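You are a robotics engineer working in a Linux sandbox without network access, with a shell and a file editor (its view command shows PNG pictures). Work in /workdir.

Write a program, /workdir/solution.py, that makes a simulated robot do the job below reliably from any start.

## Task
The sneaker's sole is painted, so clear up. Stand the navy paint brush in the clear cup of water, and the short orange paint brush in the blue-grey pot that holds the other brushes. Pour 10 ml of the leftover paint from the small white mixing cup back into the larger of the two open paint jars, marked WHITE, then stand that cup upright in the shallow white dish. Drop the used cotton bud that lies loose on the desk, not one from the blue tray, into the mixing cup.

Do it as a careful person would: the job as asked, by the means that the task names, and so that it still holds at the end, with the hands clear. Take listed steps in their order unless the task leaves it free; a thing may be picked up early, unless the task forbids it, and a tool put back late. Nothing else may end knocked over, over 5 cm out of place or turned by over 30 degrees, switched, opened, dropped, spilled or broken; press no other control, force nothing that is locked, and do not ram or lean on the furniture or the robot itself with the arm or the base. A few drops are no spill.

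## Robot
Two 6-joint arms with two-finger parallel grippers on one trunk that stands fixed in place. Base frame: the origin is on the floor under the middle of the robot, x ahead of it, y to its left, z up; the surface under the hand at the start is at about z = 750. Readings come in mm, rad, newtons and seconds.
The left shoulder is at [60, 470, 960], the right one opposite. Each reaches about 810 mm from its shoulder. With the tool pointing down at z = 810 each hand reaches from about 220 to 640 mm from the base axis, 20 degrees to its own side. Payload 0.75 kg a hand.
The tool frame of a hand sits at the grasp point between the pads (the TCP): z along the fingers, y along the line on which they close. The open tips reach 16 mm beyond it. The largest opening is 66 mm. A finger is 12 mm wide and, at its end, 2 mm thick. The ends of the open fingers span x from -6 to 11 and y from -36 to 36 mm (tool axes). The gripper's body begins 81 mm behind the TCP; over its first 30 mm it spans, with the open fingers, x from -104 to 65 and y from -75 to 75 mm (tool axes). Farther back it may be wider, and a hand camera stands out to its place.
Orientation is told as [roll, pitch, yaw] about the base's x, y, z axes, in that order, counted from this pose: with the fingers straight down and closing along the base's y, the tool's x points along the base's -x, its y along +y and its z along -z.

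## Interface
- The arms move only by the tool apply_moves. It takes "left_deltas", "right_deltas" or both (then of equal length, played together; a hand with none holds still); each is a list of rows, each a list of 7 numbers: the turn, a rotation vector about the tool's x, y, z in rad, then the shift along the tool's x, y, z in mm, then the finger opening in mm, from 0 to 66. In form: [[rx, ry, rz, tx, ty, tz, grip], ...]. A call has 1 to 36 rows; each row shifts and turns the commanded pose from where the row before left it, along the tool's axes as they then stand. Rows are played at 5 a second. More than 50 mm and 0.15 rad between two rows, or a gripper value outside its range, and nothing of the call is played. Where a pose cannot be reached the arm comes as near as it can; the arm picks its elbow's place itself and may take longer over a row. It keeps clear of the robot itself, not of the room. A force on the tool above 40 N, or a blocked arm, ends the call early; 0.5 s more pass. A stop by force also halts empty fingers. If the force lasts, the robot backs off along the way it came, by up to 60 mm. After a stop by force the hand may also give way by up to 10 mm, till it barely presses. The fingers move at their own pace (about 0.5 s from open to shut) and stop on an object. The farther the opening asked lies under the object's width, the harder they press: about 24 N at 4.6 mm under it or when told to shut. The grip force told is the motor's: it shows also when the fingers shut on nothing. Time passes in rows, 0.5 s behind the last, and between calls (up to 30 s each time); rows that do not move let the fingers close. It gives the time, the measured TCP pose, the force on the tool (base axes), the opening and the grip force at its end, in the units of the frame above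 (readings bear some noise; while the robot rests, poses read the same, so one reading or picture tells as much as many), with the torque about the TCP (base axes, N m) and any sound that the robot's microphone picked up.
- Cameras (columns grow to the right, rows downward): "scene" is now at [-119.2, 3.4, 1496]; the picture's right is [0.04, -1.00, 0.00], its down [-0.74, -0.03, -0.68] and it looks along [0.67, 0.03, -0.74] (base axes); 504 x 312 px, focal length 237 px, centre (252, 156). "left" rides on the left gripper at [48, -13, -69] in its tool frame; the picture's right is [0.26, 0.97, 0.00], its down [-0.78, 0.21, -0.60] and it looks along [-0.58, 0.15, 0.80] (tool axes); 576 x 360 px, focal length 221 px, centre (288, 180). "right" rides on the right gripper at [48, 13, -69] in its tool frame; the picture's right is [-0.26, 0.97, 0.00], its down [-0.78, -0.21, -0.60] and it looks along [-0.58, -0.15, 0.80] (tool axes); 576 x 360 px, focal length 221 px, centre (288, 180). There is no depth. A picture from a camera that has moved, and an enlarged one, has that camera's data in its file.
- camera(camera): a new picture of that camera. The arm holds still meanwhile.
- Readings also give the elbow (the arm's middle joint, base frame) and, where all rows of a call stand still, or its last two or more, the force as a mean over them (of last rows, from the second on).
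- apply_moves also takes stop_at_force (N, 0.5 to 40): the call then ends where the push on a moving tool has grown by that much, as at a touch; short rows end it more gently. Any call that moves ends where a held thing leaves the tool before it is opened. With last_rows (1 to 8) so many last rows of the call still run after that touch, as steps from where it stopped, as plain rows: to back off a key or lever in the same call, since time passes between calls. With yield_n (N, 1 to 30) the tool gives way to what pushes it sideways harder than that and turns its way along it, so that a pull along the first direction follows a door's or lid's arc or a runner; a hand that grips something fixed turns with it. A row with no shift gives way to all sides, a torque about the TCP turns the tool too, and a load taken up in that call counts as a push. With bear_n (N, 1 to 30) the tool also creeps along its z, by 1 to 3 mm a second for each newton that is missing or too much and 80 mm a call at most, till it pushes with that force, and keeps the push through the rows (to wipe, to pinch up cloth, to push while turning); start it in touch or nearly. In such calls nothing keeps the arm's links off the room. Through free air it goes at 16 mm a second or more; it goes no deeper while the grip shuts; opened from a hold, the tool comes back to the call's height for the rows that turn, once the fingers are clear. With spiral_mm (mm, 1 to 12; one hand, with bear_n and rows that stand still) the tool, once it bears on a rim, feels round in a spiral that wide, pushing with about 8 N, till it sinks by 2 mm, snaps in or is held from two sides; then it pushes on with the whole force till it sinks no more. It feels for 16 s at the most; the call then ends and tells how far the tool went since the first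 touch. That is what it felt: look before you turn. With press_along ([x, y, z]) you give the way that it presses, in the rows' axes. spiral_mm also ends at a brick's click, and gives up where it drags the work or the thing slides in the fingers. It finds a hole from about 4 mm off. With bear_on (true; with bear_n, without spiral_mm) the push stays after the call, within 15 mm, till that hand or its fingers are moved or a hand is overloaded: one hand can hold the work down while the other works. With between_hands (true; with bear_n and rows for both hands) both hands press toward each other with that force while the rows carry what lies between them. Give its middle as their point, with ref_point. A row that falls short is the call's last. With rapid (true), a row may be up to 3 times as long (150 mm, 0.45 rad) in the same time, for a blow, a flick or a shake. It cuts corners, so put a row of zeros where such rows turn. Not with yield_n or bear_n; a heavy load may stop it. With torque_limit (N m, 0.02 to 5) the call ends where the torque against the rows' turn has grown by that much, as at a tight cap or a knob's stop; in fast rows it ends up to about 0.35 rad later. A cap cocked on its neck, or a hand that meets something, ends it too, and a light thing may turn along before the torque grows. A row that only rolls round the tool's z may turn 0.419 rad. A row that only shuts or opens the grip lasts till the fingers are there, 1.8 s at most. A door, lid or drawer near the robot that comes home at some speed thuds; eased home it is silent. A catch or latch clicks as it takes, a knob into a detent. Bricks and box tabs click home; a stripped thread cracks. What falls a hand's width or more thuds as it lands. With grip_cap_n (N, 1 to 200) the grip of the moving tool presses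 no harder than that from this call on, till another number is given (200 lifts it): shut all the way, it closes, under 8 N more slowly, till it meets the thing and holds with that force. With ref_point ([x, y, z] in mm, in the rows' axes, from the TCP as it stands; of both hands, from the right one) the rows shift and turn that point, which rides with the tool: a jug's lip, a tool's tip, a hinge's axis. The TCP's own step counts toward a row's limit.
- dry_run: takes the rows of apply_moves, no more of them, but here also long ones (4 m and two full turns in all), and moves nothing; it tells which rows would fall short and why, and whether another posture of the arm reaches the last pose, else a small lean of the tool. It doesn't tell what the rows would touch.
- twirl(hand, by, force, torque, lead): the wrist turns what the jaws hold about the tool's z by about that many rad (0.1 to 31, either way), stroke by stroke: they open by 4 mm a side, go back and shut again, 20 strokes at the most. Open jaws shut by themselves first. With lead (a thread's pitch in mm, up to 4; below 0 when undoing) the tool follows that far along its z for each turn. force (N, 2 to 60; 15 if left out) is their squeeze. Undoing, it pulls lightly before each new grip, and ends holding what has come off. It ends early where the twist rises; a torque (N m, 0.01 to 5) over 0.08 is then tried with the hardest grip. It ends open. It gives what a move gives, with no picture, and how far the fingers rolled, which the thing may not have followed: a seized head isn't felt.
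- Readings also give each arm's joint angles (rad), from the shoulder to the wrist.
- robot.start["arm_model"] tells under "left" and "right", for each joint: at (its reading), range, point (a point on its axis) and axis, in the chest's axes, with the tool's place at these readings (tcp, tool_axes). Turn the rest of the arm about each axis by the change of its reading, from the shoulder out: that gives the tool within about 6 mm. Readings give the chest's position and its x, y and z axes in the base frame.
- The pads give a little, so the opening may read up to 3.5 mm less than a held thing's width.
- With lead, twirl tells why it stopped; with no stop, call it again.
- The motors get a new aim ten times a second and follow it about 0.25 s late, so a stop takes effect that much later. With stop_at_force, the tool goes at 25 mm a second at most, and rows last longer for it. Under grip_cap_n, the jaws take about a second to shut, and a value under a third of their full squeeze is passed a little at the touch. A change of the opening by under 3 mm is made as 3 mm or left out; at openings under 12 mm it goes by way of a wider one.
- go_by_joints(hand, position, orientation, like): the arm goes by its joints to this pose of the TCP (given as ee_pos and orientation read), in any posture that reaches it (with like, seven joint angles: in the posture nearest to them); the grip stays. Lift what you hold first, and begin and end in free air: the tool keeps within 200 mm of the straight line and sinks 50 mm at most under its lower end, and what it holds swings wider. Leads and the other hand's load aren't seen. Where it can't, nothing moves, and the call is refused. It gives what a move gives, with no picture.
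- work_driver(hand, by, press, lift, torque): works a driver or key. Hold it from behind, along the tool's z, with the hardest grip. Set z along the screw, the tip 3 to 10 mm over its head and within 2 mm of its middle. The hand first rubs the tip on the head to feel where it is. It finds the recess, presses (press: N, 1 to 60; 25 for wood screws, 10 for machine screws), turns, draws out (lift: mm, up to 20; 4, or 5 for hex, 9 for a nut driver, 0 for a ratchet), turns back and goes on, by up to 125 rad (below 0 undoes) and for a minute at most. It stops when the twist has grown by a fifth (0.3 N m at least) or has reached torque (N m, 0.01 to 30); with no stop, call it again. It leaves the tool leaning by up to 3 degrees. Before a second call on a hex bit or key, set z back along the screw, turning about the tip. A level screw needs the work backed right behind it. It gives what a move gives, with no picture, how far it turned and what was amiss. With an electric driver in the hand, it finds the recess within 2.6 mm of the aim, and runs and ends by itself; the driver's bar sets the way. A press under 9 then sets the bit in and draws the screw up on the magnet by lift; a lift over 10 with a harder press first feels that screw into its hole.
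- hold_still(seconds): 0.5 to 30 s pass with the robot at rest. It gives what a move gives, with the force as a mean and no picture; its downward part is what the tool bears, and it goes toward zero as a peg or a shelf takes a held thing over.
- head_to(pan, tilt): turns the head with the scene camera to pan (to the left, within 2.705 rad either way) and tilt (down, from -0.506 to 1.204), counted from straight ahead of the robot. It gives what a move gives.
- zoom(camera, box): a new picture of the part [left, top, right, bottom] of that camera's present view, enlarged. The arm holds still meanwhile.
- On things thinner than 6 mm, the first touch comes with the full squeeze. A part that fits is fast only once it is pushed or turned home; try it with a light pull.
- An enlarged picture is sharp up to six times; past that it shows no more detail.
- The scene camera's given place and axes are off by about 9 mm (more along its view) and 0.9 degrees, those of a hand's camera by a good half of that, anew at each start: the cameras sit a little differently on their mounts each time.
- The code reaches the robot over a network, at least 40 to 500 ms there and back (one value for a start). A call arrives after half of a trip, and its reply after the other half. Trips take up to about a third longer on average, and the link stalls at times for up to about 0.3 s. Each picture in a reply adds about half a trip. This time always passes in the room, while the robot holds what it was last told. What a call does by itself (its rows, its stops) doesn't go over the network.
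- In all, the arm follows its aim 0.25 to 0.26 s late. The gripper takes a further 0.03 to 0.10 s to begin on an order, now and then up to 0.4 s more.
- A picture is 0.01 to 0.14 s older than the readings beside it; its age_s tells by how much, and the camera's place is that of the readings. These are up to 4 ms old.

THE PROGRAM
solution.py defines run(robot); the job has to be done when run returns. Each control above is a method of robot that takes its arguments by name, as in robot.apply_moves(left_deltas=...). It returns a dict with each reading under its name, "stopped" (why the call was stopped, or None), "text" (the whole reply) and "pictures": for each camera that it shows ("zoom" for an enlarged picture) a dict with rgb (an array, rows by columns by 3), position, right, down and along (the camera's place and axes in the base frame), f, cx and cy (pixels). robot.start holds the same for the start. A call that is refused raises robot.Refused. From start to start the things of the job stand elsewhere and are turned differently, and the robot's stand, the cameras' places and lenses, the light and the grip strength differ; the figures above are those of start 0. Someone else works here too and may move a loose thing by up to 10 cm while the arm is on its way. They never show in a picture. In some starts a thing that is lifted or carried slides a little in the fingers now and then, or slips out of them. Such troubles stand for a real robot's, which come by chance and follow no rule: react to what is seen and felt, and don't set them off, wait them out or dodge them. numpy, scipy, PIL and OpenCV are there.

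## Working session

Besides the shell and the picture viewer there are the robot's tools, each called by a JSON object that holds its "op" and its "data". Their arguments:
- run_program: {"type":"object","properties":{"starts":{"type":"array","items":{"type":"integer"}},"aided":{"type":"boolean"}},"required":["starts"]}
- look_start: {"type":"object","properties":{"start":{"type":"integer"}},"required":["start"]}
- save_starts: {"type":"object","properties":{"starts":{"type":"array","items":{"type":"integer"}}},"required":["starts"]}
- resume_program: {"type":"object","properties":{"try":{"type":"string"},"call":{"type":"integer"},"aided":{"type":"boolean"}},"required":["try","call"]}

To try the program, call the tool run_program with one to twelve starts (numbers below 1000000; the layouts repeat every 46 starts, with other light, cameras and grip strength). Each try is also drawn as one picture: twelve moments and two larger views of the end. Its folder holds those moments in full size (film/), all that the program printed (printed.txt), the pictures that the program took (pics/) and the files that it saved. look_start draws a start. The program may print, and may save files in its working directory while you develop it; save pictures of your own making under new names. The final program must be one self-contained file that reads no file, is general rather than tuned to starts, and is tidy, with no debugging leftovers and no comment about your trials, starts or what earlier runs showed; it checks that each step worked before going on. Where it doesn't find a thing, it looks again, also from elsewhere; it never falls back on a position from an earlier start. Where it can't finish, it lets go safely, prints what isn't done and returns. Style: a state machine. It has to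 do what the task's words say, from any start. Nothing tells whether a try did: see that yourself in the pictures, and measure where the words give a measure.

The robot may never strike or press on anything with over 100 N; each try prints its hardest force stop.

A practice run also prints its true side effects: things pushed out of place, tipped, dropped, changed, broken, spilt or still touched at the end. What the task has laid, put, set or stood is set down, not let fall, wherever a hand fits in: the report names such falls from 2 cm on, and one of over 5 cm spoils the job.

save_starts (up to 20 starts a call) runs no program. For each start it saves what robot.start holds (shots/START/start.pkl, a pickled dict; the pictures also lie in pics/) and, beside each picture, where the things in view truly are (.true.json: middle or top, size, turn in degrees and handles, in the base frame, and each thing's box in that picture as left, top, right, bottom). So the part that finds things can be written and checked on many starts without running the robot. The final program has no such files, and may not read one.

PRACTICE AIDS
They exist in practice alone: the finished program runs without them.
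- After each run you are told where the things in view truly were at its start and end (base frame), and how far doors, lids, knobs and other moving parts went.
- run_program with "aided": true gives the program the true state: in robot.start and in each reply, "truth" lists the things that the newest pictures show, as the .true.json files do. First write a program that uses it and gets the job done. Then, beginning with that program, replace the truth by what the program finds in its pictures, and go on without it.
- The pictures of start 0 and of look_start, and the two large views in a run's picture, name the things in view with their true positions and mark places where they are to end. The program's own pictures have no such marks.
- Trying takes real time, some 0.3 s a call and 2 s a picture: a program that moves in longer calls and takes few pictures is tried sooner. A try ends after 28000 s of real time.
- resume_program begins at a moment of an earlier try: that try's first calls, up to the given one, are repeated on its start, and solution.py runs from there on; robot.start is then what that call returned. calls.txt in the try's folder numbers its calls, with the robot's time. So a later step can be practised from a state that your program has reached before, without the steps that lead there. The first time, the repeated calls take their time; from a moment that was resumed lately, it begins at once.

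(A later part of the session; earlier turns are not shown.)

```bash
cd /workdir; cat src/f_*.py src/g_*.py
```

```text
# ---------------------------------------------------------------------------- planning

@dataclass(frozen=True)
class Chore:
    """A thing and the vessel that it goes into."""
    words: str
    thing: object
    vessel: Round
    ends: tuple = (1,)     # the end of a stick that may go down: 1 its head, -1 its tail
    grip: float = 0.0      # from that end to where the fingers take it
    hover: float = 0.0     # from that end to the vessel's floor as they let go
    lean: float = 0.0


CHORES = [
    Chore("stand the navy brush in the cup of water", NAVY, GLASS, (1,), 135, 4, 24 * DEG),
    Chore("stand the orange brush in the brush pot", ORANGE, POT, (-1,), 113, 7, 16 * DEG),
    Chore("stand the mixing cup in the dish", CUP, DISH),
    Chore("drop the cotton bud into the mixing cup", BUD, CUP_IN_DISH, (1, -1), 50, 14, 20 * DEG),
]
AJAR = 24.0        # the opening round a stick
APPROACH = 45.0    # the height above a grasp from which the thing gets a last look
READY = 35 * DEG   # a tilt of the cup at which no paint runs out


@dataclass
class Grasp:
    hand: str
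    tool: np.ndarray    # where the fingers close, in the frame of the lying thing
    hold: np.ndarray    # the thing's pose in the tool frame from then on
    end: int


def opening_for(thing):
    return AJAR if isinstance(thing, Stick) else OPEN


def stick_grasps(chore):
    """Costs, tool poses, holds and lower ends of the grasps with the fingertips on the desk.

    The fingers point to the stick's lower end or, turned `about`, away from it.  As they close they
    turn it by `skew`; `bank` tips the hand sideways.
    """
    skews = np.arange(-60, 61, 10) if chore.thing is BUD else np.array([-15, 0, 15])
    end, about, tilt, skew, bank = combinations(
        chore.ends, (0, np.pi), np.r_[-30:41:10, 45] * DEG, skews * DEG, np.arange(-20, 21, 10) * DEG)
    costs = np.abs(np.abs(tilt) / DEG - 20) / 40 + (skew / DEG / 35) ** 2 + (bank / DEG / 10) ** 2 + about / 6
    yaw = (end < 0) * np.pi + about
    spot = np.outer(end * (chore.thing.length / 2 - chore.grip), AHEAD)
    toe = np.outer(1.4 + 6.9 * np.sign(tilt), AHEAD) + TIP[2] * UP
    tools = frame(rot_z(yaw + skew) @ rot(np.outer(bank, AHEAD)) @ tool_axes(0, tilt), spot, toe)
    return costs, tools, np.linalg.inv(frame(tool_axes(yaw, tilt), spot, toe)), end


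def cup_grasps():
    """The same for the cup, taken on both sides just under the rim; in a hold its x is where the fingers point."""
    tilt, yaw = combinations(np.array([28, 36, 44, 52]) * DEG, COMPASS)
    return (((tilt / DEG - 32) / 20) ** 2, frame(tool_axes(yaw, tilt), 41 * UP),
            np.linalg.inv(frame(tool_axes(0, tilt), 41 * UP)), np.ones(len(yaw), int))


def leaning(thing, end, foot, azimuth, lean, roll=0.0):
    """The pose(s) of a stick that stands on one end at `foot`, its top toward `azimuth`."""
    return frame(rot_z(azimuth) @ rot_y(lean) @ rot_z(roll) @ rot_y(end * np.pi / 2), foot,
                 thing.axis(end * thing.length / 2))


def tipped(vessel, spot, yaw, tilt, back=0.0):
    """The pose(s) of the cup with its lip just over a vessel, or `back` from it, tilted toward `yaw`."""
    above = np.clip(25 * np.tan(np.clip(85 * DEG - tilt, 0, 1.4)) + 8, 12, 56)
    lip = spot + np.multiply.outer(vessel.height + above, UP) - (3 + back) * heading(yaw)
    return frame(rot_z(yaw) @ rot_y(tilt), lip, [CUP.radius, 0, CUP.height])


def upright(cup):
    """The pose(s) of a tilted cup when set upright about its rim."""
    return frame(rot_z(bearing(cup[..., :3, 1]) - np.pi / 2), cup[..., :3, 3] + CUP.height * cup[..., :3, 2], CUP.height * UP)


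class Planner:
    """Chooses grasps and the poses in which to deliver a thing; each choice comes with its cost."""

    def __init__(self, rig):
        self.rig = rig

    def grasp(self, hand, chore, whole, pouring):
        """The easiest grasp; for the `whole` chore if so told, else just to pick the thing up."""
        rig, thing, onward = self.rig, chore.thing, {}
        costs, tools, holds, ends = stick_grasps(chore) if isinstance(thing, Stick) else cup_grasps()
        poses, obstacles = lying_at(rig.survey.state(thing)) @ tools, rig.obstacles([thing])

        def surcharge(index, path):
            cost = rig.crowding(hand, path, obstacles, opening_for(thing))
            key = tuple(ends[index] * holds[index, :3, 0].round(2) + 0.0)
            if whole and cost < np.inf and key not in onward:
                if isinstance(thing, Stick):
                    onward[key] = self.insertion(hand, chore, holds[index], ends[index])[0]
                else:
                    onward[key] = self.setting(hand, holds[index])[0] + (pouring and self.pour(hand, holds[index])[0])
            return cost + onward.get(key, 0)

        cost, index = rig.easiest(hand, costs, np.stack([poses, shifted(poses, APPROACH * UP)], 1), surcharge)
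        return cost, None if index is None else Grasp(hand, tools[index], holds[index], ends[index])

    def insertion(self, hand, chore, hold, end):
        """Tool poses with a stick's lower end just over the vessel, and just over its floor."""
        rig, vessel = self.rig, chore.vessel
        (floor, narrow), (rim, wide) = vessel.bore[0], vessel.bore[-1]
        spot, others = rig.survey.spot(vessel), rig.standing.get(vessel, NO_LOAD)
        azimuth, lean, aside = combinations(COMPASS, chore.lean + np.array([-12, -6, 0, 6]) * DEG,
                                            (0, -20, 20) if len(others) else (0,))
        slope = np.tan(lean)[:, None]
        rising = heading(azimuth) * slope + UP
        foot = floor * UP + aside[:, None] * heading(azimuth + np.pi / 2) \
            - heading(azimuth) * (slope * (rim - floor) - wide + narrow) / 2
        shaft = foot + np.linspace(0, 1.5 * (rim - floor), 16)[:, None, None] * rising
        free = (vessel.inner_radius(shaft[:11, :, 2]) - np.linalg.norm(shaft[:11, :, :2], axis=2)).min(0)
        for *middle, radius in others:
            free = np.minimum(free, np.linalg.norm(shaft - middle, axis=2).min(0) - radius)
        costs = np.where(free > 6, np.abs(lean - chore.lean) / (15 * DEG) + 3 * np.clip(1 - free / 14, 0, 1), np.inf)
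        for thing in (POT, CUP, JAR, BUD):   # the long handle is not to hang over later work
            if chore.thing is NAVY and thing in rig.survey.marks:
                apart = np.linalg.norm(rig.survey.spot(thing) - spot - 85 * heading(azimuth), axis=1)
                costs += 6 * np.clip(1 - apart / 200, 0, 1) ** 2
        way, roll = combinations(np.flatnonzero(costs < np.inf), COMPASS)
        low = leaning(chore.thing, end, spot + (foot + chore.hover * rising)[way], azimuth[way], lean[way], roll) \
            @ np.linalg.inv(hold)
        poses = np.stack([shifted(low, (rim + 25 - floor - chore.hover) * rising[way]), low], 1)
        obstacles, opening = rig.obstacles([chore.thing]), spot + vessel.outline()[0]

        def surcharge(_, path):
            return rig.crowding(hand, path[::-1], obstacles, AJAR + 8) + 3 * rig.hiding(hand, path[0], opening)

        cost, index = rig.easiest(hand, costs[way] + 1.5 * (1 + low[:, 2, 2]), poses, surcharge)
        return cost, None if index is None else poses[index]

    def facing(self, hand, hold, vessel, working):
        """How the cup gets to a vessel most easily: the direction, and the pose from which it has a last look.

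        `working` holds the cup's poses at the vessel, each for all directions.
        """
        rig, spot = self.rig, self.rig.survey.spot(vessel)
        around, others = rig.obstacles([CUP, DISH] if vessel is DISH else [CUP]), rig.obstacles([CUP, vessel])
        way, higher = combinations(range(len(COMPASS)), (0.0, 30.0, 60.0))
        ready = tipped(vessel, spot + np.outer(higher, UP), COMPASS[way], READY, 42 + vessel.radius + 1.2 * higher[:, None])
        cups = np.stack([upright(ready), ready, *(poses[way] for poses in working)], 1)

        def surcharge(_, path):
            return max(rig.crowding(hand, path, around, 52), rig.crowding(hand, path, others, 52, body(CUP, hold)))

        cost, index = rig.easiest(hand, higher / 40, cups @ np.linalg.inv(hold), surcharge)
        return cost, None if index is None else (COMPASS[way[index]], ready[index])

    def pour(self, hand, hold):
        spot = self.rig.survey.spot(JAR)
        return self.facing(hand, hold, JAR, [tipped(JAR, spot, COMPASS, tilt) for tilt in (READY, 60 * DEG, 82 * DEG)])

    def setting(self, hand, hold):
        spot = self.rig.survey.spot(DISH)
        return self.facing(hand, hold, DISH, [frame(rot_z(COMPASS), spot + up * UP) for up in (50, DISH.bore[0][0])])

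    def laying(self, hand, chore, hold, end):
        """Where on the desk to lay a thing down, handy for the arm that is nearer to its vessel."""
        rig, thing = self.rig, chore.thing
        goal = rig.survey.spot(chore.vessel)
        base = min(map(shoulder, SIDE), key=lambda point: np.linalg.norm(point - goal))
        states = np.column_stack(combinations(np.arange(290, 450, 30), np.arange(-350, 351, 35), COMPASS))
        lying = lying_at(states)
        outward = (lying[:, :3, 3] - base) * [1, 1, 0]
        costs = 3 * (1 - end * (unit(outward) * lying[:, :3, 0]).sum(1)) * isinstance(thing, Stick) \
            + np.abs(np.linalg.norm(outward, axis=1) - 470) / 50
        obstacles, low = rig.obstacles([thing]), lying @ np.linalg.inv(hold)

        def surcharge(index, path):
            room = distance_to(body(thing, lying[index]), obstacles)
            return np.inf if room < 15 else (50 - room) / 8 + rig.crowding(hand, path, obstacles, opening_for(thing))

        cost, index = rig.easiest(hand, costs, np.stack([shifted(low, APPROACH * UP), low], 1), surcharge)
        return cost, None if index is None else states[index]


# ---------------------------------------------------------------------------- close measurements

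def contour(thing, eye):
    """Points on the edges that a stick or the cup shows to an eye, and the edges' directions; all in its own frame."""
    if isinstance(thing, Stick):
        along = np.arange(-thing.length / 2 + 1, thing.length / 2, 2)
        side = unit(np.cross(AHEAD, eye - thing.axis(0))) * thing.widths(along)[:, None] / 2
        return np.vstack([thing.axis(along) + side, thing.axis(along) - side]), np.tile(AHEAD, (2 * len(along), 1))
    foot, taper = 21.1, 0.13
    graze = np.arccos((foot + taper * eye[2]) / np.hypot(*eye[:2]))
    circle, near = heading(np.arange(48) * np.pi / 24), heading(bearing(eye) + np.linspace(-0.9, 0.9, 24) * graze)
    sides = np.repeat(heading(bearing(eye) + np.array([graze, -graze])), 16, 0)
    heights = np.tile(np.linspace(3, 42, 16), 2)[:, None]
    return (np.vstack([thing.bore[-1][1] * circle + thing.height * UP, thing.girth * circle + thing.height * UP,
                       foot * near, (foot + taper * heights) * sides + heights * UP]),
            np.vstack([np.cross(UP, np.vstack([circle, circle, near])), taper * sides + UP]))


def fit_hold(view, thing, hold):
    """How clearly a picture that is posed in the tool frame shows a held thing, and at which pose."""
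    own, tangents = contour(thing, place(np.linalg.inv(hold), view.pose[:3, 3]))
    points = place(hold, np.stack([own, own + 0.2 * tangents]))
    field = edge_field(view.log.mean(2), 0.06) * view.clear
    scale, spread = np.r_[[1.5 * DEG] * 3, 1, 1, 1], np.array([3, 25, 3, 12, 2, 12])

    def score(changes, image):
        axes = rot(changes[:, :3] * scale[:3]).transpose(0, 2, 1)
        pixels, ahead = view.project(points[:, None] @ axes + changes[:, None, 3:])[0]
        return edge_votes(image, pixels, ahead).mean(1) - 0.02 * ((changes / spread) ** 2).sum(1)

    fields = [blurred(field, blur) for blur in (4, 2, 0.7)]
    trials = np.column_stack(combinations(0, np.arange(-24, 25, 2), 0, np.arange(-12, 13, 3), 0, np.arange(-12, 13, 3)))
    clarity, change = best_climb(score, trials * 1.0, fields, (1.0, 0.5, 0.15), 3)
    return clarity, frame(rot(change[:3] * scale[:3]), change[3:]) @ hold


def paint_height(views, vessel, spot):
    """How clearly the pictures show the edge where the paint meets a vessel's wall, and how high it is."""
    (rim, wide), around = vessel.bore[-1], heading(np.arange(120) * 3 * DEG)
    heights, scores = np.arange(vessel.bore[0][0] - 8, rim - 3, 0.1), 0
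    for view in views:
        gray = cv2.GaussianBlur(view.log.mean(2), (0, 0), 0.7)

        def brighter_inside(points):
            inner, outer = (sample(gray, view.project(points + way * around)[0]) for way in (-0.2, 0.2))
            return np.tanh((inner - outer) / 0.04) * view.sees(points)

        x, y, less = combinations(np.arange(-2, 2.1, 0.2), np.arange(-2, 2.1, 0.2), (0.1, 0.35))
        middles = spot + np.column_stack([x, y, np.full(len(x), rim)])
        middle = middles[brighter_inside(middles[:, None] + (wide - less)[:, None, None] * around).sum(1).argmin()]
        radii = vessel.inner_radius(heights) + np.array([[-0.3], [0], [0.3]])
        points = middle + np.outer(heights - rim, UP)[:, None] + radii[..., None, None] * around
        sight = view.pose[:3, 3] - points
        at_rim = points + sight * (middle[2] - points[..., 2:]) / sight[..., 2:]
        scores += (brighter_inside(points) * (np.linalg.norm(at_rim - middle, axis=-1) < wide - 0.7)).mean(2).max(0)
    scores = gaussian_filter1d(scores / len(views), 1.5)
    return scores.max(), heights[scores.argmax()]
```

```bash
cd /workdir; cat src/h_*.py; cat dev/rec.py dev/j1.py dev/j2.py dev/off.py
```

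```text
# ---------------------------------------------------------------------------- the job

DOSE = 10.0        # ml
TRIES = 6          # mishaps after which a chore is given up


class Job:
    """The state machine: each state is a method that gives the next one."""

    def __init__(self, robot):
        self.robot, self.rig = robot, Rig(robot)
        self.planner = Planner(self.rig)
        self.chores, self.undone = list(CHORES), []
        self.on_desk = [CUP, JAR, DISH, GLASS, POT, *CAPS, NAVY, ORANGE]
        self.grasp, self.relaying = None, False
        self.way_out = None          # a hand and the pose by which it leaves a tight place
        self.tilt = None             # at which the cup has lost the dose
        self.poured = False
        self.mishaps = self.relays = 0

    def run(self):
        state = self.wake
        while state:
            try:
                state = state()
            except (Trouble, self.robot.Refused) as trouble:
                print(f"trouble: {trouble}")
                self.mishaps += 1
                state = self.recover if self.mishaps < 2 * TRIES else None
        for chore in self.undone + self.chores:
            print(f"not done: {chore.words}")

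    @property
    def survey(self):
        return self.rig.survey

    @property
    def chore(self):
        return self.chores[0]

    # -------- finding things

    def wake(self):
        for hand, arm in self.rig.arms.items():
            arm.go_afresh(PARKED[hand])
        self.robot.head_to(pan=0, tilt=0.95)
        self.rig.wide = View(self.robot.camera(camera="scene")["pictures"]["scene"])
        return self.look_over

    def look_over(self):
        """With the arms out of the way, the head finds whatever is not where it was."""
        rig, survey = self.rig, self.survey
        for hand in SIDE:
            rig.park(hand)
        shot, view = rig.head_view(WORK_AREA)
        lost = [thing for thing in self.on_desk if thing not in survey.marks
                or not trace(view, thing, lying_at(survey.state(thing)), 3.0).clear]
        for thing in lost:
            survey.marks.pop(thing, None)
        for thing in lost:
            self.locate(view, thing, WORK_AREA)
        survey.absorb(shot, [view], things=lost)
        rig.clutter = clutter_columns(view)
        for thing in survey.marks:
            if isinstance(thing, Round):
                apart = np.linalg.norm(rig.clutter[:, :2] - survey.state(thing)[:2], axis=1)
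                rig.clutter = rig.clutter[apart > thing.girth + 12]
        self.overview = view
        return self.choose

    def locate(self, view, thing, area):
        """Marks a thing if the picture shows it in the area, at a place that no other thing takes."""
        others = [(self.survey.spot(other), other.girth) for other in self.survey.marks
                  if other is not thing and isinstance(other, Round)]
        for _, state in find(view, thing, area):
            free = all(np.linalg.norm(state[:2] - spot[:2]) > girth for spot, girth in others)
            if free and trace(view, thing, lying_at(state), 3.0).clear:
                self.survey.mark(thing, state)
                return True
        return False

    def calibrate(self, hand):
        spots = sorted((self.survey.spot(thing, 30) for thing in self.survey.marks),
                       key=lambda spot: np.linalg.norm(spot[:2] - [380, 150 * SIDE[hand]]))
        self.rig.calibrate(hand, np.mean(spots[:4], 0))
        self.rig.park(hand)
        return self.choose

    def search(self, thing):
        raise Trouble(f"the {thing.name} is nowhere to be seen")

    def confirm(self, thing, seen):
        if thing not in seen or not seen[thing].clear:
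            raise Trouble(f"the {thing.name} is not where it was")

    # -------- choosing and picking up

    def choose(self):
        rig = self.rig
        if not self.chores:
            return None
        if self.mishaps >= TRIES:
            return self.lay_down if rig.held else self.give_up
        for hand in SIDE:
            if hand not in self.survey.tips:
                return partial(self.calibrate, hand)
        chore = self.chore
        pouring = chore.thing is CUP and not self.poured
        for thing in [chore.vessel] + [JAR] * pouring + [chore.thing, BUD] * (not rig.held):
            if thing not in self.survey.marks:
                return self.lay_down if rig.held else partial(self.search, thing)
        if rig.held:
            return self.delivery()
        if pouring and self.tilt is None:
            return self.gauge
        cost, self.grasp = min((self.planner.grasp(hand, chore, True, pouring) for hand in SIDE), key=lambda plan: plan[0])
        self.relaying = False
        if cost > 14 + 10 * self.relays:
            least, grasp = min((self.planner.grasp(hand, chore, False, False) for hand in SIDE), key=lambda plan: plan[0])
            if cost - least > 10 and self.relays < 2:
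                self.grasp, self.relaying = grasp, True
        if self.grasp is None:
            raise Trouble(f"no hand can take the {chore.thing.name} where it has to go")
        return self.pick

    def delivery(self):
        if self.relaying:
            return self.lay_down
        if isinstance(self.chore.thing, Stick):
            return self.insert
        return self.stand_cup if self.poured else self.pour

    def pick(self):
        rig, thing, grasp = self.rig, self.chore.thing, self.grasp
        hand, arm = grasp.hand, rig.arms[grasp.hand]

        def taking(height):
            return shifted(lying_at(self.survey.state(thing)) @ grasp.tool, height * UP)

        arm.set_grip(opening_for(thing))
        rig.travel(hand, taking(APPROACH), within=2)
        self.survey.mark(thing, self.survey.state(thing))
        self.confirm(thing, rig.look(hand)[1])
        self.way_out = hand, taking(APPROACH + 15)
        rig.slide(hand, taking(22), within=1.5)
        if isinstance(thing, Stick):
            rig.slide(hand, taking(6), 6, within=1.5)
            rig.slide(hand, taking(-3 - min(self.mishaps, 3)), 3, learn=False)
            arm.set_grip(0, grip_cap_n=200)
        else:
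            rig.slide(hand, taking(0), 6, within=1.5)
            arm.set_grip(0, grip_cap_n=10)
        rig.held[hand] = thing, grasp.hold
        del self.survey.marks[thing]
        if thing in self.on_desk:
            self.on_desk.remove(thing)
        self.leave()
        self.check_hold()
        return self.delivery()

    def leave(self):
        if self.way_out:
            (hand, pose), self.way_out = self.way_out, None
            self.rig.slide(hand, pose, 9)

    def check_hold(self, view=None):
        """Finds how the thing now sits in the fingers; tells by how much it has turned there."""
        rig, hand = self.rig, self.grasp.hand
        thing, hold = rig.held[hand]
        view = (view or rig.picture(hand)[1]).posed(self.survey.mount(hand))
        view.clear = np.ones_like(view.clear)
        rig.mask_fingers(hand, view, rig.arms[hand].width)
        clarity, found = fit_hold(view, thing, hold)
        if thing is CUP:
            if rig.arms[hand].width < 40:
                raise Trouble(f"the {thing.name} is not in the hand")
            rig.held[hand] = thing, found
        return gap(hold, found)[1]

    # -------- delivering

    def insert(self):
        rig, chore, hand = self.rig, self.chore, self.grasp.hand
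        arm, (thing, hold) = rig.arms[hand], rig.held[hand]
        poses = self.planner.insertion(hand, chore, hold, self.grasp.end)[1]
        if poses is None:
            return self.lay_down
        over, low = poses
        rig.travel(hand, over, within=3)
        views, seen = rig.look(hand)
        self.check_hold(views[0])
        view = rig.head_view(Area(self.survey.spot(chore.vessel), (60, 60)), 200)[1]
        self.way_out = hand, over
        rig.slide(hand, low, 8, within=3)
        arm.set_grip(AJAR + 8)
        del rig.held[hand]
        arm.rest(1.0)
        self.way_out = hand, shifted(low, -55 * low[:3, 2])
        self.leave()
        stick = low @ hold
        top = -self.grasp.end * stick[:3, 0]
        if thing is NAVY:
            rig.standing[GLASS] = rod(-23 * heading(bearing(top)) + 5 * UP, 87 * heading(bearing(top)) + 171 * UP, 8)
        return self.verify

    def verify(self):
        return self.next_chore

    def gauge(self):
        """Measures the paint in the cup, and from that the tilt at which the dose has run out."""
        rig, views = self.rig, []
        hand = nearer_hand(self.survey.spot(CUP))
        rig.arms[hand].set_grip(OPEN)
        for turn, tilt in ((-40, 12), (0, -12), (40, 12)):
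            rig.travel(hand, rig.viewpoint(hand, self.survey.spot(CUP, 35), turn * DEG, tilt * DEG, 140))
            pictures, seen = rig.look(hand, place(lying_at(self.survey.state(CUP)), 1.1 * hull(CUP)))
            self.confirm(CUP, seen)
            views.append(pictures[-1])
        self.level = paint_height(views, CUP, self.survey.spot(CUP))
        self.tilt = (76 + 3.1 * (21.3 - self.level[1])) * DEG
        return self.choose

    def approach(self, vessel, plan):
        """Brings the cup to where its hand sees the vessel over the lip; gives the direction, that pose and the views."""
        rig, hand = self.rig, self.grasp.hand
        way = plan(hand, rig.held[hand][1])[1]
        if way is None:
            raise Trouble(f"the cup cannot be brought to the {vessel.name}")
        yaw, ready = way
        rig.travel(hand, upright(ready) @ np.linalg.inv(rig.held[hand][1]), level=True)
        self.way_out = hand, rig.tool(hand)
        self.carry([ready], 12, 3)
        return yaw, ready, self.look_past_cup(vessel)

    def look_past_cup(self, vessel):
        views, seen = self.rig.look(self.grasp.hand, place(lying_at(self.survey.state(vessel)), 1.2 * hull(vessel)), 4.0)
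        turn = self.check_hold(views[0])
        self.confirm(vessel, seen)
        return views[1], turn

    def carry(self, cups, step, within=None):
        """Moves the held cup through these poses."""
        rig, hand = self.rig, self.grasp.hand
        tools = [rig.tool(hand), *(np.array(cups) @ np.linalg.inv(rig.held[hand][1]))]
        path = [q for start, end in itertools.pairwise(tools) for q in rig.straight(hand, start, end)]
        rig.arms[hand].follow(paced(hand, path, step))
        if within:
            rig.arms[hand].settle(path[-1], within)

    def pour(self):
        yaw, ready, (before, _) = self.approach(JAR, self.planner.pour)
        arc = tipped(JAR, self.survey.spot(JAR), np.full(9, yaw), np.linspace(READY, self.tilt, 9))
        self.carry(arc[:2], 12, 2)
        self.carry(arc[2:], 10, 1.5)
        self.rig.arms[self.grasp.hand].rest(7)
        self.carry([*arc[-2::-1], ready], 14, 3)
        self.poured = True
        after, turn = self.look_past_cup(JAR)
        self.leave()
        return self.stand_cup

    def stand_cup(self):
        rig, hand = self.rig, self.grasp.hand
        yaw = self.approach(DISH, self.planner.setting)[0]
        spot = self.survey.spot(DISH)
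        self.carry([frame(rot_z(yaw), spot + 50 * UP)], 12, 2)
        self.way_out = hand, rig.tool(hand)
        self.carry([frame(rot_z(yaw), spot + 20 * UP)], 8, 1.5)
        self.carry([frame(rot_z(yaw), spot + (DISH.bore[0][0] - 0.5) * UP)], 4, 1.5)
        rig.arms[hand].set_grip(OPEN)
        del rig.held[hand]
        self.on_desk.append(CUP_IN_DISH)
        self.survey.mark(CUP_IN_DISH, self.survey.state(DISH))
        self.way_out = hand, shifted(rig.tool(hand), 55 * UP)
        self.leave()
        return self.verify

    def lay_down(self):
        """Lays the thing on a free place of the desk, from where it is easier to take."""
        rig, hand = self.rig, self.grasp.hand
        thing, hold = rig.held[hand]
        state = self.planner.laying(hand, self.chore, hold, self.grasp.end)[1]
        if state is None:
            raise Trouble(f"there is no place to lay the {thing.name} down")
        low = lying_at(state) @ np.linalg.inv(hold)
        rig.travel(hand, shifted(low, APPROACH * UP), level=thing is CUP, within=3)
        rig.look(hand)
        self.way_out = hand, shifted(low, (APPROACH + 15) * UP)
        rig.slide(hand, shifted(low, 10 * UP), 8, within=2)
        rig.slide(hand, low, 4, learn=False)
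        rig.arms[hand].set_grip(opening_for(thing))
        del rig.held[hand]
        self.survey.mark(thing, state)
        if thing is not BUD:
            self.on_desk.append(thing)
        self.relays += 1
        self.leave()
        return self.look_over

    # -------- going on

    def next_chore(self):
        self.chores.pop(0)
        self.mishaps = self.relays = 0
        return self.look_over

    def give_up(self):
        self.undone.append(self.chore)
        return self.next_chore

    def recover(self):
        self.leave()
        return self.look_over


def nearer_hand(spot):
    return "left" if spot[1] > 0 else "right"


def run(robot):
    Job(robot).run()
import pickle, time
class Rec:
    def __init__(s,robot):
        s._r=robot; s.start=robot.start; s.Refused=robot.Refused; s.log=[('start',{},robot.start)]; s.tag=''; s.truth={}
        s._t(robot.start)
    def _t(s,o):
        for t in o.get('truth') or []: s.truth[t['name']]=t
    def __getattr__(s,name):
        def f(**k):
            o=getattr(s._r,name)(**k); o['tag']=s.tag; s.log.append((name,k,o)); s._t(o)
            return o
        return f
    def save(s): pickle.dump(s.log,open('log.pkl','wb'))
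np.set_printoptions(precision=2,suppress=True,linewidth=200)


LOG=open('dbg.txt','w')
def dbg(*a): print(*a,file=LOG,flush=True)
TN={'mixing cup':'mixing cup','cup in the dish':'mixing cup','white paint jar':'white paint jar','white dish':'white paint dish','cup of water':'rinsing cup','brush pot':'brush pot','navy brush':'navy paint brush','orange brush':'short orange paint brush','cotton bud':'cotton bud'}
def wrap(cls,name,after=None):
    f=getattr(cls,name)
    def g(self,*a,**k):
        R=REC[0]; old=R.tag; R.tag=(old+'/' if old else '')+name+(':'+JOB[0].chores[0].thing.name.split()[0] if not old and JOB[0].chores else '')
        if not old: dbg('== %s t=%.0f call %d'%(R.tag,max(x.clock for x in JOB[0].rig.arms.values()),len(R.log)),*[getattr(x,'name',x) for x in a])
        try:
            o=f(self,*a,**k)
            if after: after(self,o,*a,**k)
            return o
        except Exception as e:
            if not old: dbg('   !!',repr(e)[:300])
            raise
        finally: R.tag=old
    setattr(cls,name,g)
REC=[None]; JOB=[None]
def note(**k): REC[0].log[-1][2].setdefault('note',{}).update(k)
def snapshot(rig): S=rig.survey; return dict(marks={t.name:S.state(t).copy() for t in S.marks},held={h:(t.name,H) for h,(t,H) in rig.held.items()},tools={h:rig.tool(h) for h in SIDE},mounts={h:S.mount(h) for h in SIDE},widths={h:a.width for h,a in rig.arms.items()},standing={v.name:b for v,b in rig.standing.items()})
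def a_look(rig,o,hand,*a,**k):
    V,seen=o; P=[e for e in REC[0].log if e[2].get('pictures')][-len(V):]
    for e,v in zip(P,V): e[2]['note']=dict(snapshot(rig),pose=v.pose,clear=np.packbits(v.clear))
    dbg('   look',hand[0],' '.join('%s %.2f/%.1f/%.1f'%(t.name.split()[-1 if t in(CUP,JAR,DISH,GLASS,POT,BUD) else 0],s.quality,s.shown,s.shift) for t,s in seen.items() if s.shown>.3))
def a_head(rig,o,*a,**k): note(**snapshot(rig),pose=o[1].pose,mosaic=dict(rgb=o[1].rgb,f=o[1].f,centre=o[1].centre),clear=np.packbits(o[1].clear))
def a_pic(rig,o,hand): note(**snapshot(rig),pose=rig.tool(hand)@rig.survey.mount(hand))
def a_over(job,o):
    S=job.survey; T=REC[0].truth
    dbg('   '+' '.join('%s %s'%(t.name.split()[-1 if t in(CUP,JAR,DISH,GLASS,POT,BUD) else 0],(S.state(t)[:2]-(T[TN[t.name]]['centre'][:2] if T.get(TN.get(t.name)) else 0)).round().astype(int) if t in S.marks else 'MISSING') for t in job.on_desk if t not in CAPS or t not in S.marks))
_fit=fit_hold
def fit_hold(view,thing,hold):
    c,h=_fit(view,thing,hold); D=h@np.linalg.inv(hold); a=JOB[0].rig.arms[JOB[0].grasp.hand]; dbg('   hold %.2f'%c,(rotvec(D[:3,:3])/DEG).round(1),D[:3,3].round(1),'width',a.width); return c,h
def a_choose(job,o):
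    g=job.grasp
    if getattr(o,'__name__','')=='g' and g is not None and not job.rig.held: dbg('   grasp',g.hand,'relay' if job.relaying else '','z',g.tool[:3,2].round(2),'y',g.tool[:3,1].round(2),g.end)
def a_grip(arm,o,opening,**k):
    if opening==0: dbg('   shut: width',arm.width,'force',arm.force,'toe z %.1f'%(min(place(JOB[0].rig.tool(arm.hand),[[x,y,16] for x in(-5.5,8.3) for y in(-2,2)])[:,2])-DESK))
for n in 'wake look_over calibrate search choose pick insert verify gauge pour stand_cup lay_down recover give_up'.split(): wrap(Job,n,{'look_over':a_over,'choose':a_choose,'gauge':lambda j,o:dbg('   level',j.level,j.tilt/DEG)}.get(n))
wrap(Rig,'look',a_look); wrap(Rig,'head_view',a_head); wrap(Rig,'picture',a_pic); wrap(Arm,'set_grip',a_grip)
def run(robot):
    r=REC[0]=Rec(robot); job=JOB[0]=Job(r)
    try: job.run()
    finally: r.save()
def t_search(self,thing):
    rig=self.rig; T=REC[0].truth; t=T[TN[thing.name]]; st=np.r_[t['centre'][:2],np.radians(t['yaw'])]
    rig.standing[POT]=np.vstack([rod([28,y,5],[-70,y,168],4) for y in(-7,6)])
    F=find(self.overview,BUD,WORK_AREA); dbg('   cands',[(round(float(c),2),int(np.hypot(*(s[:2]-st[:2])))) for c,s in F])
    for s in [s for c,s in F if np.hypot(*(s[:2]-st[:2]))>40][:1]+[st]:
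        spot=np.r_[s[:2],DESK]; hand=nearer_hand(spot)
        rig.park('left' if hand=='right' else 'right')
        rig.travel(hand,rig.viewpoint(hand,spot,0,-10*DEG,200))
        if s is st: self.survey.mark(thing,st)
        rig.look(hand,Area(spot,(70,70)).corners(0))
    rig.park(hand)
    return self.choose
def t_verify(self):
    rig=self.rig; hand=self.grasp.hand; v=self.chore.vessel; spot=self.survey.spot(v,v.height*.8)
    rig.arms[hand].set_grip(OPEN)
    rig.travel(hand,rig.viewpoint(hand,spot,0,0,160 if v.height<60 else 230))
    rig.look(hand,place(lying_at(self.survey.state(v)),hull(v)*1.5))
    if v is GLASS:
        rig.travel(hand,rig.viewpoint(hand,self.survey.spot(POT,100),30*DEG,0,230)); rig.look(hand,place(lying_at(self.survey.state(POT)),hull(POT)*1.7))
    return self.next_chore
Job.search=t_search; Job.verify=t_verify; wrap(Job,'search'); wrap(Job,'verify')
# offline helpers
import sys,pickle,glob; sys.path.insert(0,'/workdir/dev')
import vz
from vz import load,pics,mont
import numpy as np, cv2
np.set_printoptions(precision=2,suppress=True,linewidth=200)
def truth(L,first=True):
    T={}
    for n,k,o in L:
        for t in o.get('truth') or []:
            if not first or t['name'] not in T: T[t['name']]=t
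    return T
def mosaic(P):
    T=[p for p in P if p['tag']=='tile'][:6]
    m=dict(T[0]); m['rgb']=np.vstack([np.hstack([p['rgb'] for p in T[j*3:j*3+3]]) for j in range(2)]); return m
def src(*names):
    g={}
    for n in names: exec(compile(open(f'/workdir/src/{n}.py').read(),f'/workdir/src/{n}.py','exec'),g)
    return g
TN={'mixing cup':'mixing cup','white paint jar':'white paint jar','white dish':'white paint dish','cup of water':'rinsing cup','brush pot':'brush pot','yellow jar':'yellow paint jar','red jar':'red paint jar','green jar':'green jar cap','navy brush':'navy paint brush','orange brush':'short orange paint brush','cotton bud':'cotton bud'}
def tstate(T,name):
    if TN[name] not in T:
        o={'yellow jar':[484,346],'red jar':[547,366],'green jar':[610,378]}.get(name)
        return None if o is None else np.r_[np.array(o)+np.array(T['brush pot']['centre'][:2])-[505,-225],0]
    t=T[TN[name]]; return np.r_[t['centre'][:2],np.radians(t['yaw']) if t['size'][0]>2*t['size'][1] else 0]
def hview(G,S,p,h,opening=66):
    v=G['View'](p); m=v.posed(S.mount(h))
    for sd in(1,-1): m.hide(G['finger_corners'](opening,sd),1.5 if h in S.tips else 6)
    return v
def readq(G,st,h):
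    from scipy.spatial.transform import Rotation
    return G['inverse'](h,G['frame'](Rotation.from_euler("xyz", st[h + "_orientation"]).as_matrix() @ G['rot_y'](np.pi),st[h+'_ee_pos']))
def draw(G,S,v,shot=None,k=1):
    im=cv2.resize(v.rgb,None,fx=k,fy=k,interpolation=cv2.INTER_CUBIC); m=cv2.resize(v.clear,None,fx=k,fy=k,interpolation=0)==0
    im[...,2][m]=im[...,2][m]//2+60
    used={tuple(s) for s,t in shot.traces} if shot else set()
    for th,sl in S.marks.items():
        uv,z=v.project(G['place'](G['lying_at'](S.x[sl]),th.outline()[0]))
        for u,d in zip(uv,z):
            if d>5 and abs(u).max()<5000: cv2.circle(im,tuple(np.round((u*k-.5)*16).astype(int)),12,(0,220,0) if tuple(sl) in used else (255,0,0),-1,cv2.LINE_AA,4)
    return im

def views(G,L,cond):
    out=[]
    for i,(n,k,o) in enumerate(L):
        N=o.get('note')
        if N and o.get('pictures') and cond(o['tag'],n,k):
            p=dict(next(iter(o['pictures'].values())))
            if 'mosaic' in N: m=N['mosaic']; p.update(rgb=m['rgb'],f=m['f'],cx=m['centre'][0],cy=m['centre'][1])
            v=G['View'](p); v.pose=N['pose']; v.note=N; v.tag=o['tag']; v.i=i; v.cam=k['camera']; v.zoom=n=='zoom'; v.truth={t['name']:t for t in o.get('truth') or []}
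            if 'clear' in N: v.clear=np.unpackbits(N['clear'])[:v.clear.size].reshape(v.clear.shape)
            out.append(v)
    return out
def lab(v,s=None,size=None):
    im=v.rgb.copy() if hasattr(v,'rgb') else v.copy()
    if size: k=min(size[0]/im.shape[1],size[1]/im.shape[0]); im=cv2.resize(im,None,fx=k,fy=k,interpolation=cv2.INTER_AREA)
    cv2.putText(im,s if s is not None else f'{v.i} {v.tag[:22]}',(4,14),0,.5,(255,0,0),1); return im
ALL=['a_geom','b_arm','c_vision','d_survey','e_rig','f_plan','g_gauge']
```

```bash
cd /workdir; ls runs/010_start0 runs/010_start2; cat runs/010_start0/dbg.txt | cut -c1-220 | head -120
```

```text
runs/010_start0:
calls.txt
dbg.txt
film
film.png
log.pkl
pics
printed.txt
solution.py

runs/010_start2:
calls.txt
dbg.txt
film
film.png
log.pkl
pics
printed.txt
solution.py
== wake:navy t=0 call 1
== look_over:navy t=4 call 5
   cup [  0 -10] jar [ -1 -10] dish [ -2 -13] water [ 0 -8] pot [ 2 -6] navy [ 3 -8] orange [ 1 -8]
== choose:navy t=4 call 11
== calibrate:navy t=4 call 11 left
== choose:navy t=40 call 25
== calibrate:navy t=40 call 25 right
== choose:navy t=64 call 39
== search:navy t=64 call 39 cotton bud
   cands [(0.97, 289), (0.78, 363), (0.7, 147), (0.6, 8), (0.6, 203)]
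   look r pot 0.92/0.8/0.0
   look l bud 0.39/1.0/2.3
== choose:navy t=89 call 51
   grasp right  z [ 0.64  0.   -0.77] y [0. 1. 0.] 1
== pick:navy t=89 call 51
   look r water 0.88/1.0/0.9 navy 0.99/0.7/0.3 bud 0.71/1.0/1.5
   shut: width 4.8 force [-9.9 -1.1  8.5] toe z -1.9
   hold 0.78 [ 6.  22.3  1.7] [ 9.5 -2.7  8.5] width 4.8
== insert:navy t=109 call 67
   look r cup 1.00/0.7/0.8 jar 0.92/1.0/0.0 yellow 0.96/0.5/1.3 red 0.71/0.5/1.8 green 0.94/0.5/1.3 orange 0.99/0.7/0.0
   hold 0.74 [ 5.7 24.   2.2] [10.7 -3.  10.4] width 4.8
== verify:navy t=129 call 76
   look r cup 0.98/1.0/0.0 water 0.94/1.0/0.0 bud 0.36/1.0/1.3
   look r pot 0.95/1.0/0.5 orange 1.00/0.6/0.7
== look_over:orange t=140 call 85
   cup [-3 -3] jar [-4 -3] dish [-3 -5] water [-4 -3] pot [-4 -2] orange [-4 -3]
== choose:orange t=145 call 93
   grasp right  z [-0.17  0.04 -0.98] y [-0.26 -0.97  0.  ] -1
== pick:orange t=145 call 93
   look r orange 1.00/0.3/2.2
   !! Trouble('the orange brush is not where it was')
== recover:orange t=156 call 98
== look_over:orange t=156 call 98
   cup [-3 -3] jar [-4 -3] dish [-3 -5] water [-4 -3] pot [-4 -2] orange [-4 -3]
== choose:orange t=162 call 106
   grasp right  z [-0.17  0.04 -0.98] y [-0.26 -0.97  0.  ] -1
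== pick:orange t=162 call 106
   look r orange 1.00/0.3/0.0
   !! Trouble('the orange brush is not where it was')
== recover:orange t=172 call 110
== look_over:orange t=172 call 110
   cup [-3 -3] jar [-4 -3] dish [-3 -5] water [-4 -3] pot [-4 -2] orange [-4 -3]
== choose:orange t=178 call 118
   grasp right  z [-0.17  0.04 -0.98] y [-0.26 -0.97  0.  ] -1
== pick:orange t=178 call 118
   look r orange 0.99/0.3/2.2
   !! Trouble('the orange brush is not where it was')
== recover:orange t=190 call 124
== look_over:orange t=190 call 124
   cup [-3 -3] jar [-4 -3] dish [-3 -5] water [-4 -3] pot [-4 -2] orange [-4 -3]
== choose:orange t=196 call 132
   grasp right  z [-0.17  0.04 -0.98] y [-0.26 -0.97  0.  ] -1
== pick:orange t=196 call 132
   look r pot 0.89/0.7/0.7 orange 0.98/0.3/2.1
   !! Trouble('the orange brush is not where it was')
== recover:orange t=206 call 136
== look_over:orange t=206 call 136
   cup [-3 -2] jar [-3 -2] dish [-3 -4] water [-4 -2] pot [-5 -1] orange [-4 -3]
== choose:orange t=212 call 144
   grasp right  z [-0.17  0.04 -0.98] y [-0.26 -0.97  0.  ] -1
== pick:orange t=212 call 144
   look r 
   !! Trouble('the orange brush is not where it was')
== recover:orange t=226 call 152
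== look_over:orange t=226 call 152
   cup [-3 -2] jar [-3 -2] dish [-3 -4] water [-4 -2] pot [-5 -1] orange [-4 -3]
== choose:orange t=232 call 160
   grasp right  z [-0.17  0.04 -0.98] y [-0.26 -0.97  0.  ] -1
== pick:orange t=232 call 160
   look r orange 1.00/0.3/0.0
   !! Trouble('the orange brush is not where it was')
== recover:orange t=244 call 166
== look_over:orange t=244 call 166
   cup [-3 -2] jar [-3 -2] dish [-3 -4] water [-4 -2] pot [-5 -1] orange [-4 -3]
== choose:orange t=250 call 174
   grasp right  z [-0.17  0.04 -0.98] y [-0.26 -0.97  0.  ] -1
== give_up:orange t=250 call 174
== look_over:mixing t=250 call 174
   cup [-3 -2] jar [-3 -2] dish [-3 -4] water [-4 -2] pot [-5 -1] orange [-4 -3]
== choose:mixing t=250 call 180
   grasp right  z [-0.17  0.04 -0.98] y [-0.26 -0.97  0.  ] -1
== gauge:mixing t=250 call 180
   look l cup 0.98/1.0/1.1 jar 1.00/0.8/0.6 water 0.58/0.7/1.7 pot 0.86/1.0/1.8 orange 0.99/0.8/0.0
   look l cup 0.99/1.0/0.0 jar 0.93/0.5/0.0 bud 0.15/1.0/2.2
   look l cup 0.71/1.0/1.0 jar 1.00/1.0/0.8 green 0.78/0.3/0.8
   level (np.float32(0.43249685), np.float64(21.199999999999903)) 76.3100000000003
== choose:mixing t=267 call 193
   grasp left  z [ 0.45  0.12 -0.88] y [-0.26  0.97  0.  ] 1
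== pick:mixing t=267 call 193
   look l cup 0.18/0.9/2.1 jar 0.66/1.0/2.3 dish 0.88/0.4/2.4 yellow 0.45/0.4/1.9 red 0.96/0.5/1.7 green 0.98/0.5/1.3 bud 0.06/0.9/2.4
   !! Trouble('the mixing cup is not where it was')
== recover:mixing t=273 call 198
== look_over:mixing t=273 call 198
   cup [ 6 -7] jar [ 5 -8] dish [ 9 -8] water [ 3 -8] pot [-1 -7] orange [ 4 -3]
== choose:mixing t=278 call 206
   grasp left  z [ 0.45  0.12 -0.88] y [-0.26  0.97  0.  ] 1
== pick:mixing t=278 call 206
   look l jar 1.00/0.7/1.7 dish 0.89/0.4/2.3 yellow 0.71/0.4/2.2 red 0.98/0.5/1.7 green 0.96/0.5/0.9 cup 0.47/1.0/1.3
   !! Trouble('the mixing cup is not where it was')
== recover:mixing t=288 call 214
== look_over:mixing t=288 call 214
   cup [ 6 -7] jar [  8 -10] dish [ 13 -10] water [  5 -10] pot [ 1 -9] orange [ 7 -4]
== choose:mixing t=292 call 222
   grasp left  z [ 0.45  0.12 -0.88] y [-0.26  0.97  0.  ] 1
== pick:mixing t=292 call 222
   look l jar 1.00/0.8/0.5 dish 0.76/0.4/2.3 yellow 0.57/0.4/1.9 red 0.98/0.5/1.7 green 0.91/0.5/1.8 bud 0.05/0.6/1.6 cup 0.33/1.0/2.3
   !! Trouble('the mixing cup is not where it was')
== recover:mixing t=302 call 230
== look_over:mixing t=302 call 230
   cup [10 -9] jar [  9 -11] dish [ 15 -11] water [  6 -11] pot [  1 -10] orange [ 8 -5]
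== choose:mixing t=307 call 238
   grasp left  z [ 0.45  0.12 -0.88] y [-0.26  0.97  0.  ] 1
== pick:mixing t=307 call 238
   look l jar 1.00/0.9/0.4 dish 0.86/0.4/1.7 yellow 0.75/0.3/1.9 red 0.97/0.5/2.3 green 0.91/0.5/0.9 bud 0.07/0.6/2.3 cup 0.58/1.0/2.4
   !! Trouble('the mixing cup is not where it was')
== recover:mixing t=316 call 245
== look_over:mixing t=316 call 245
   cup [10 -9] jar [ 10 -11] dish [ 16 -11] water [  7 -12] pot [  2 -10] orange [ 8 -5]
== choose:mixing t=321 call 253
   grasp left  z [ 0.45  0.12 -0.88] y [-0.26  0.97  0.  ] 1
```

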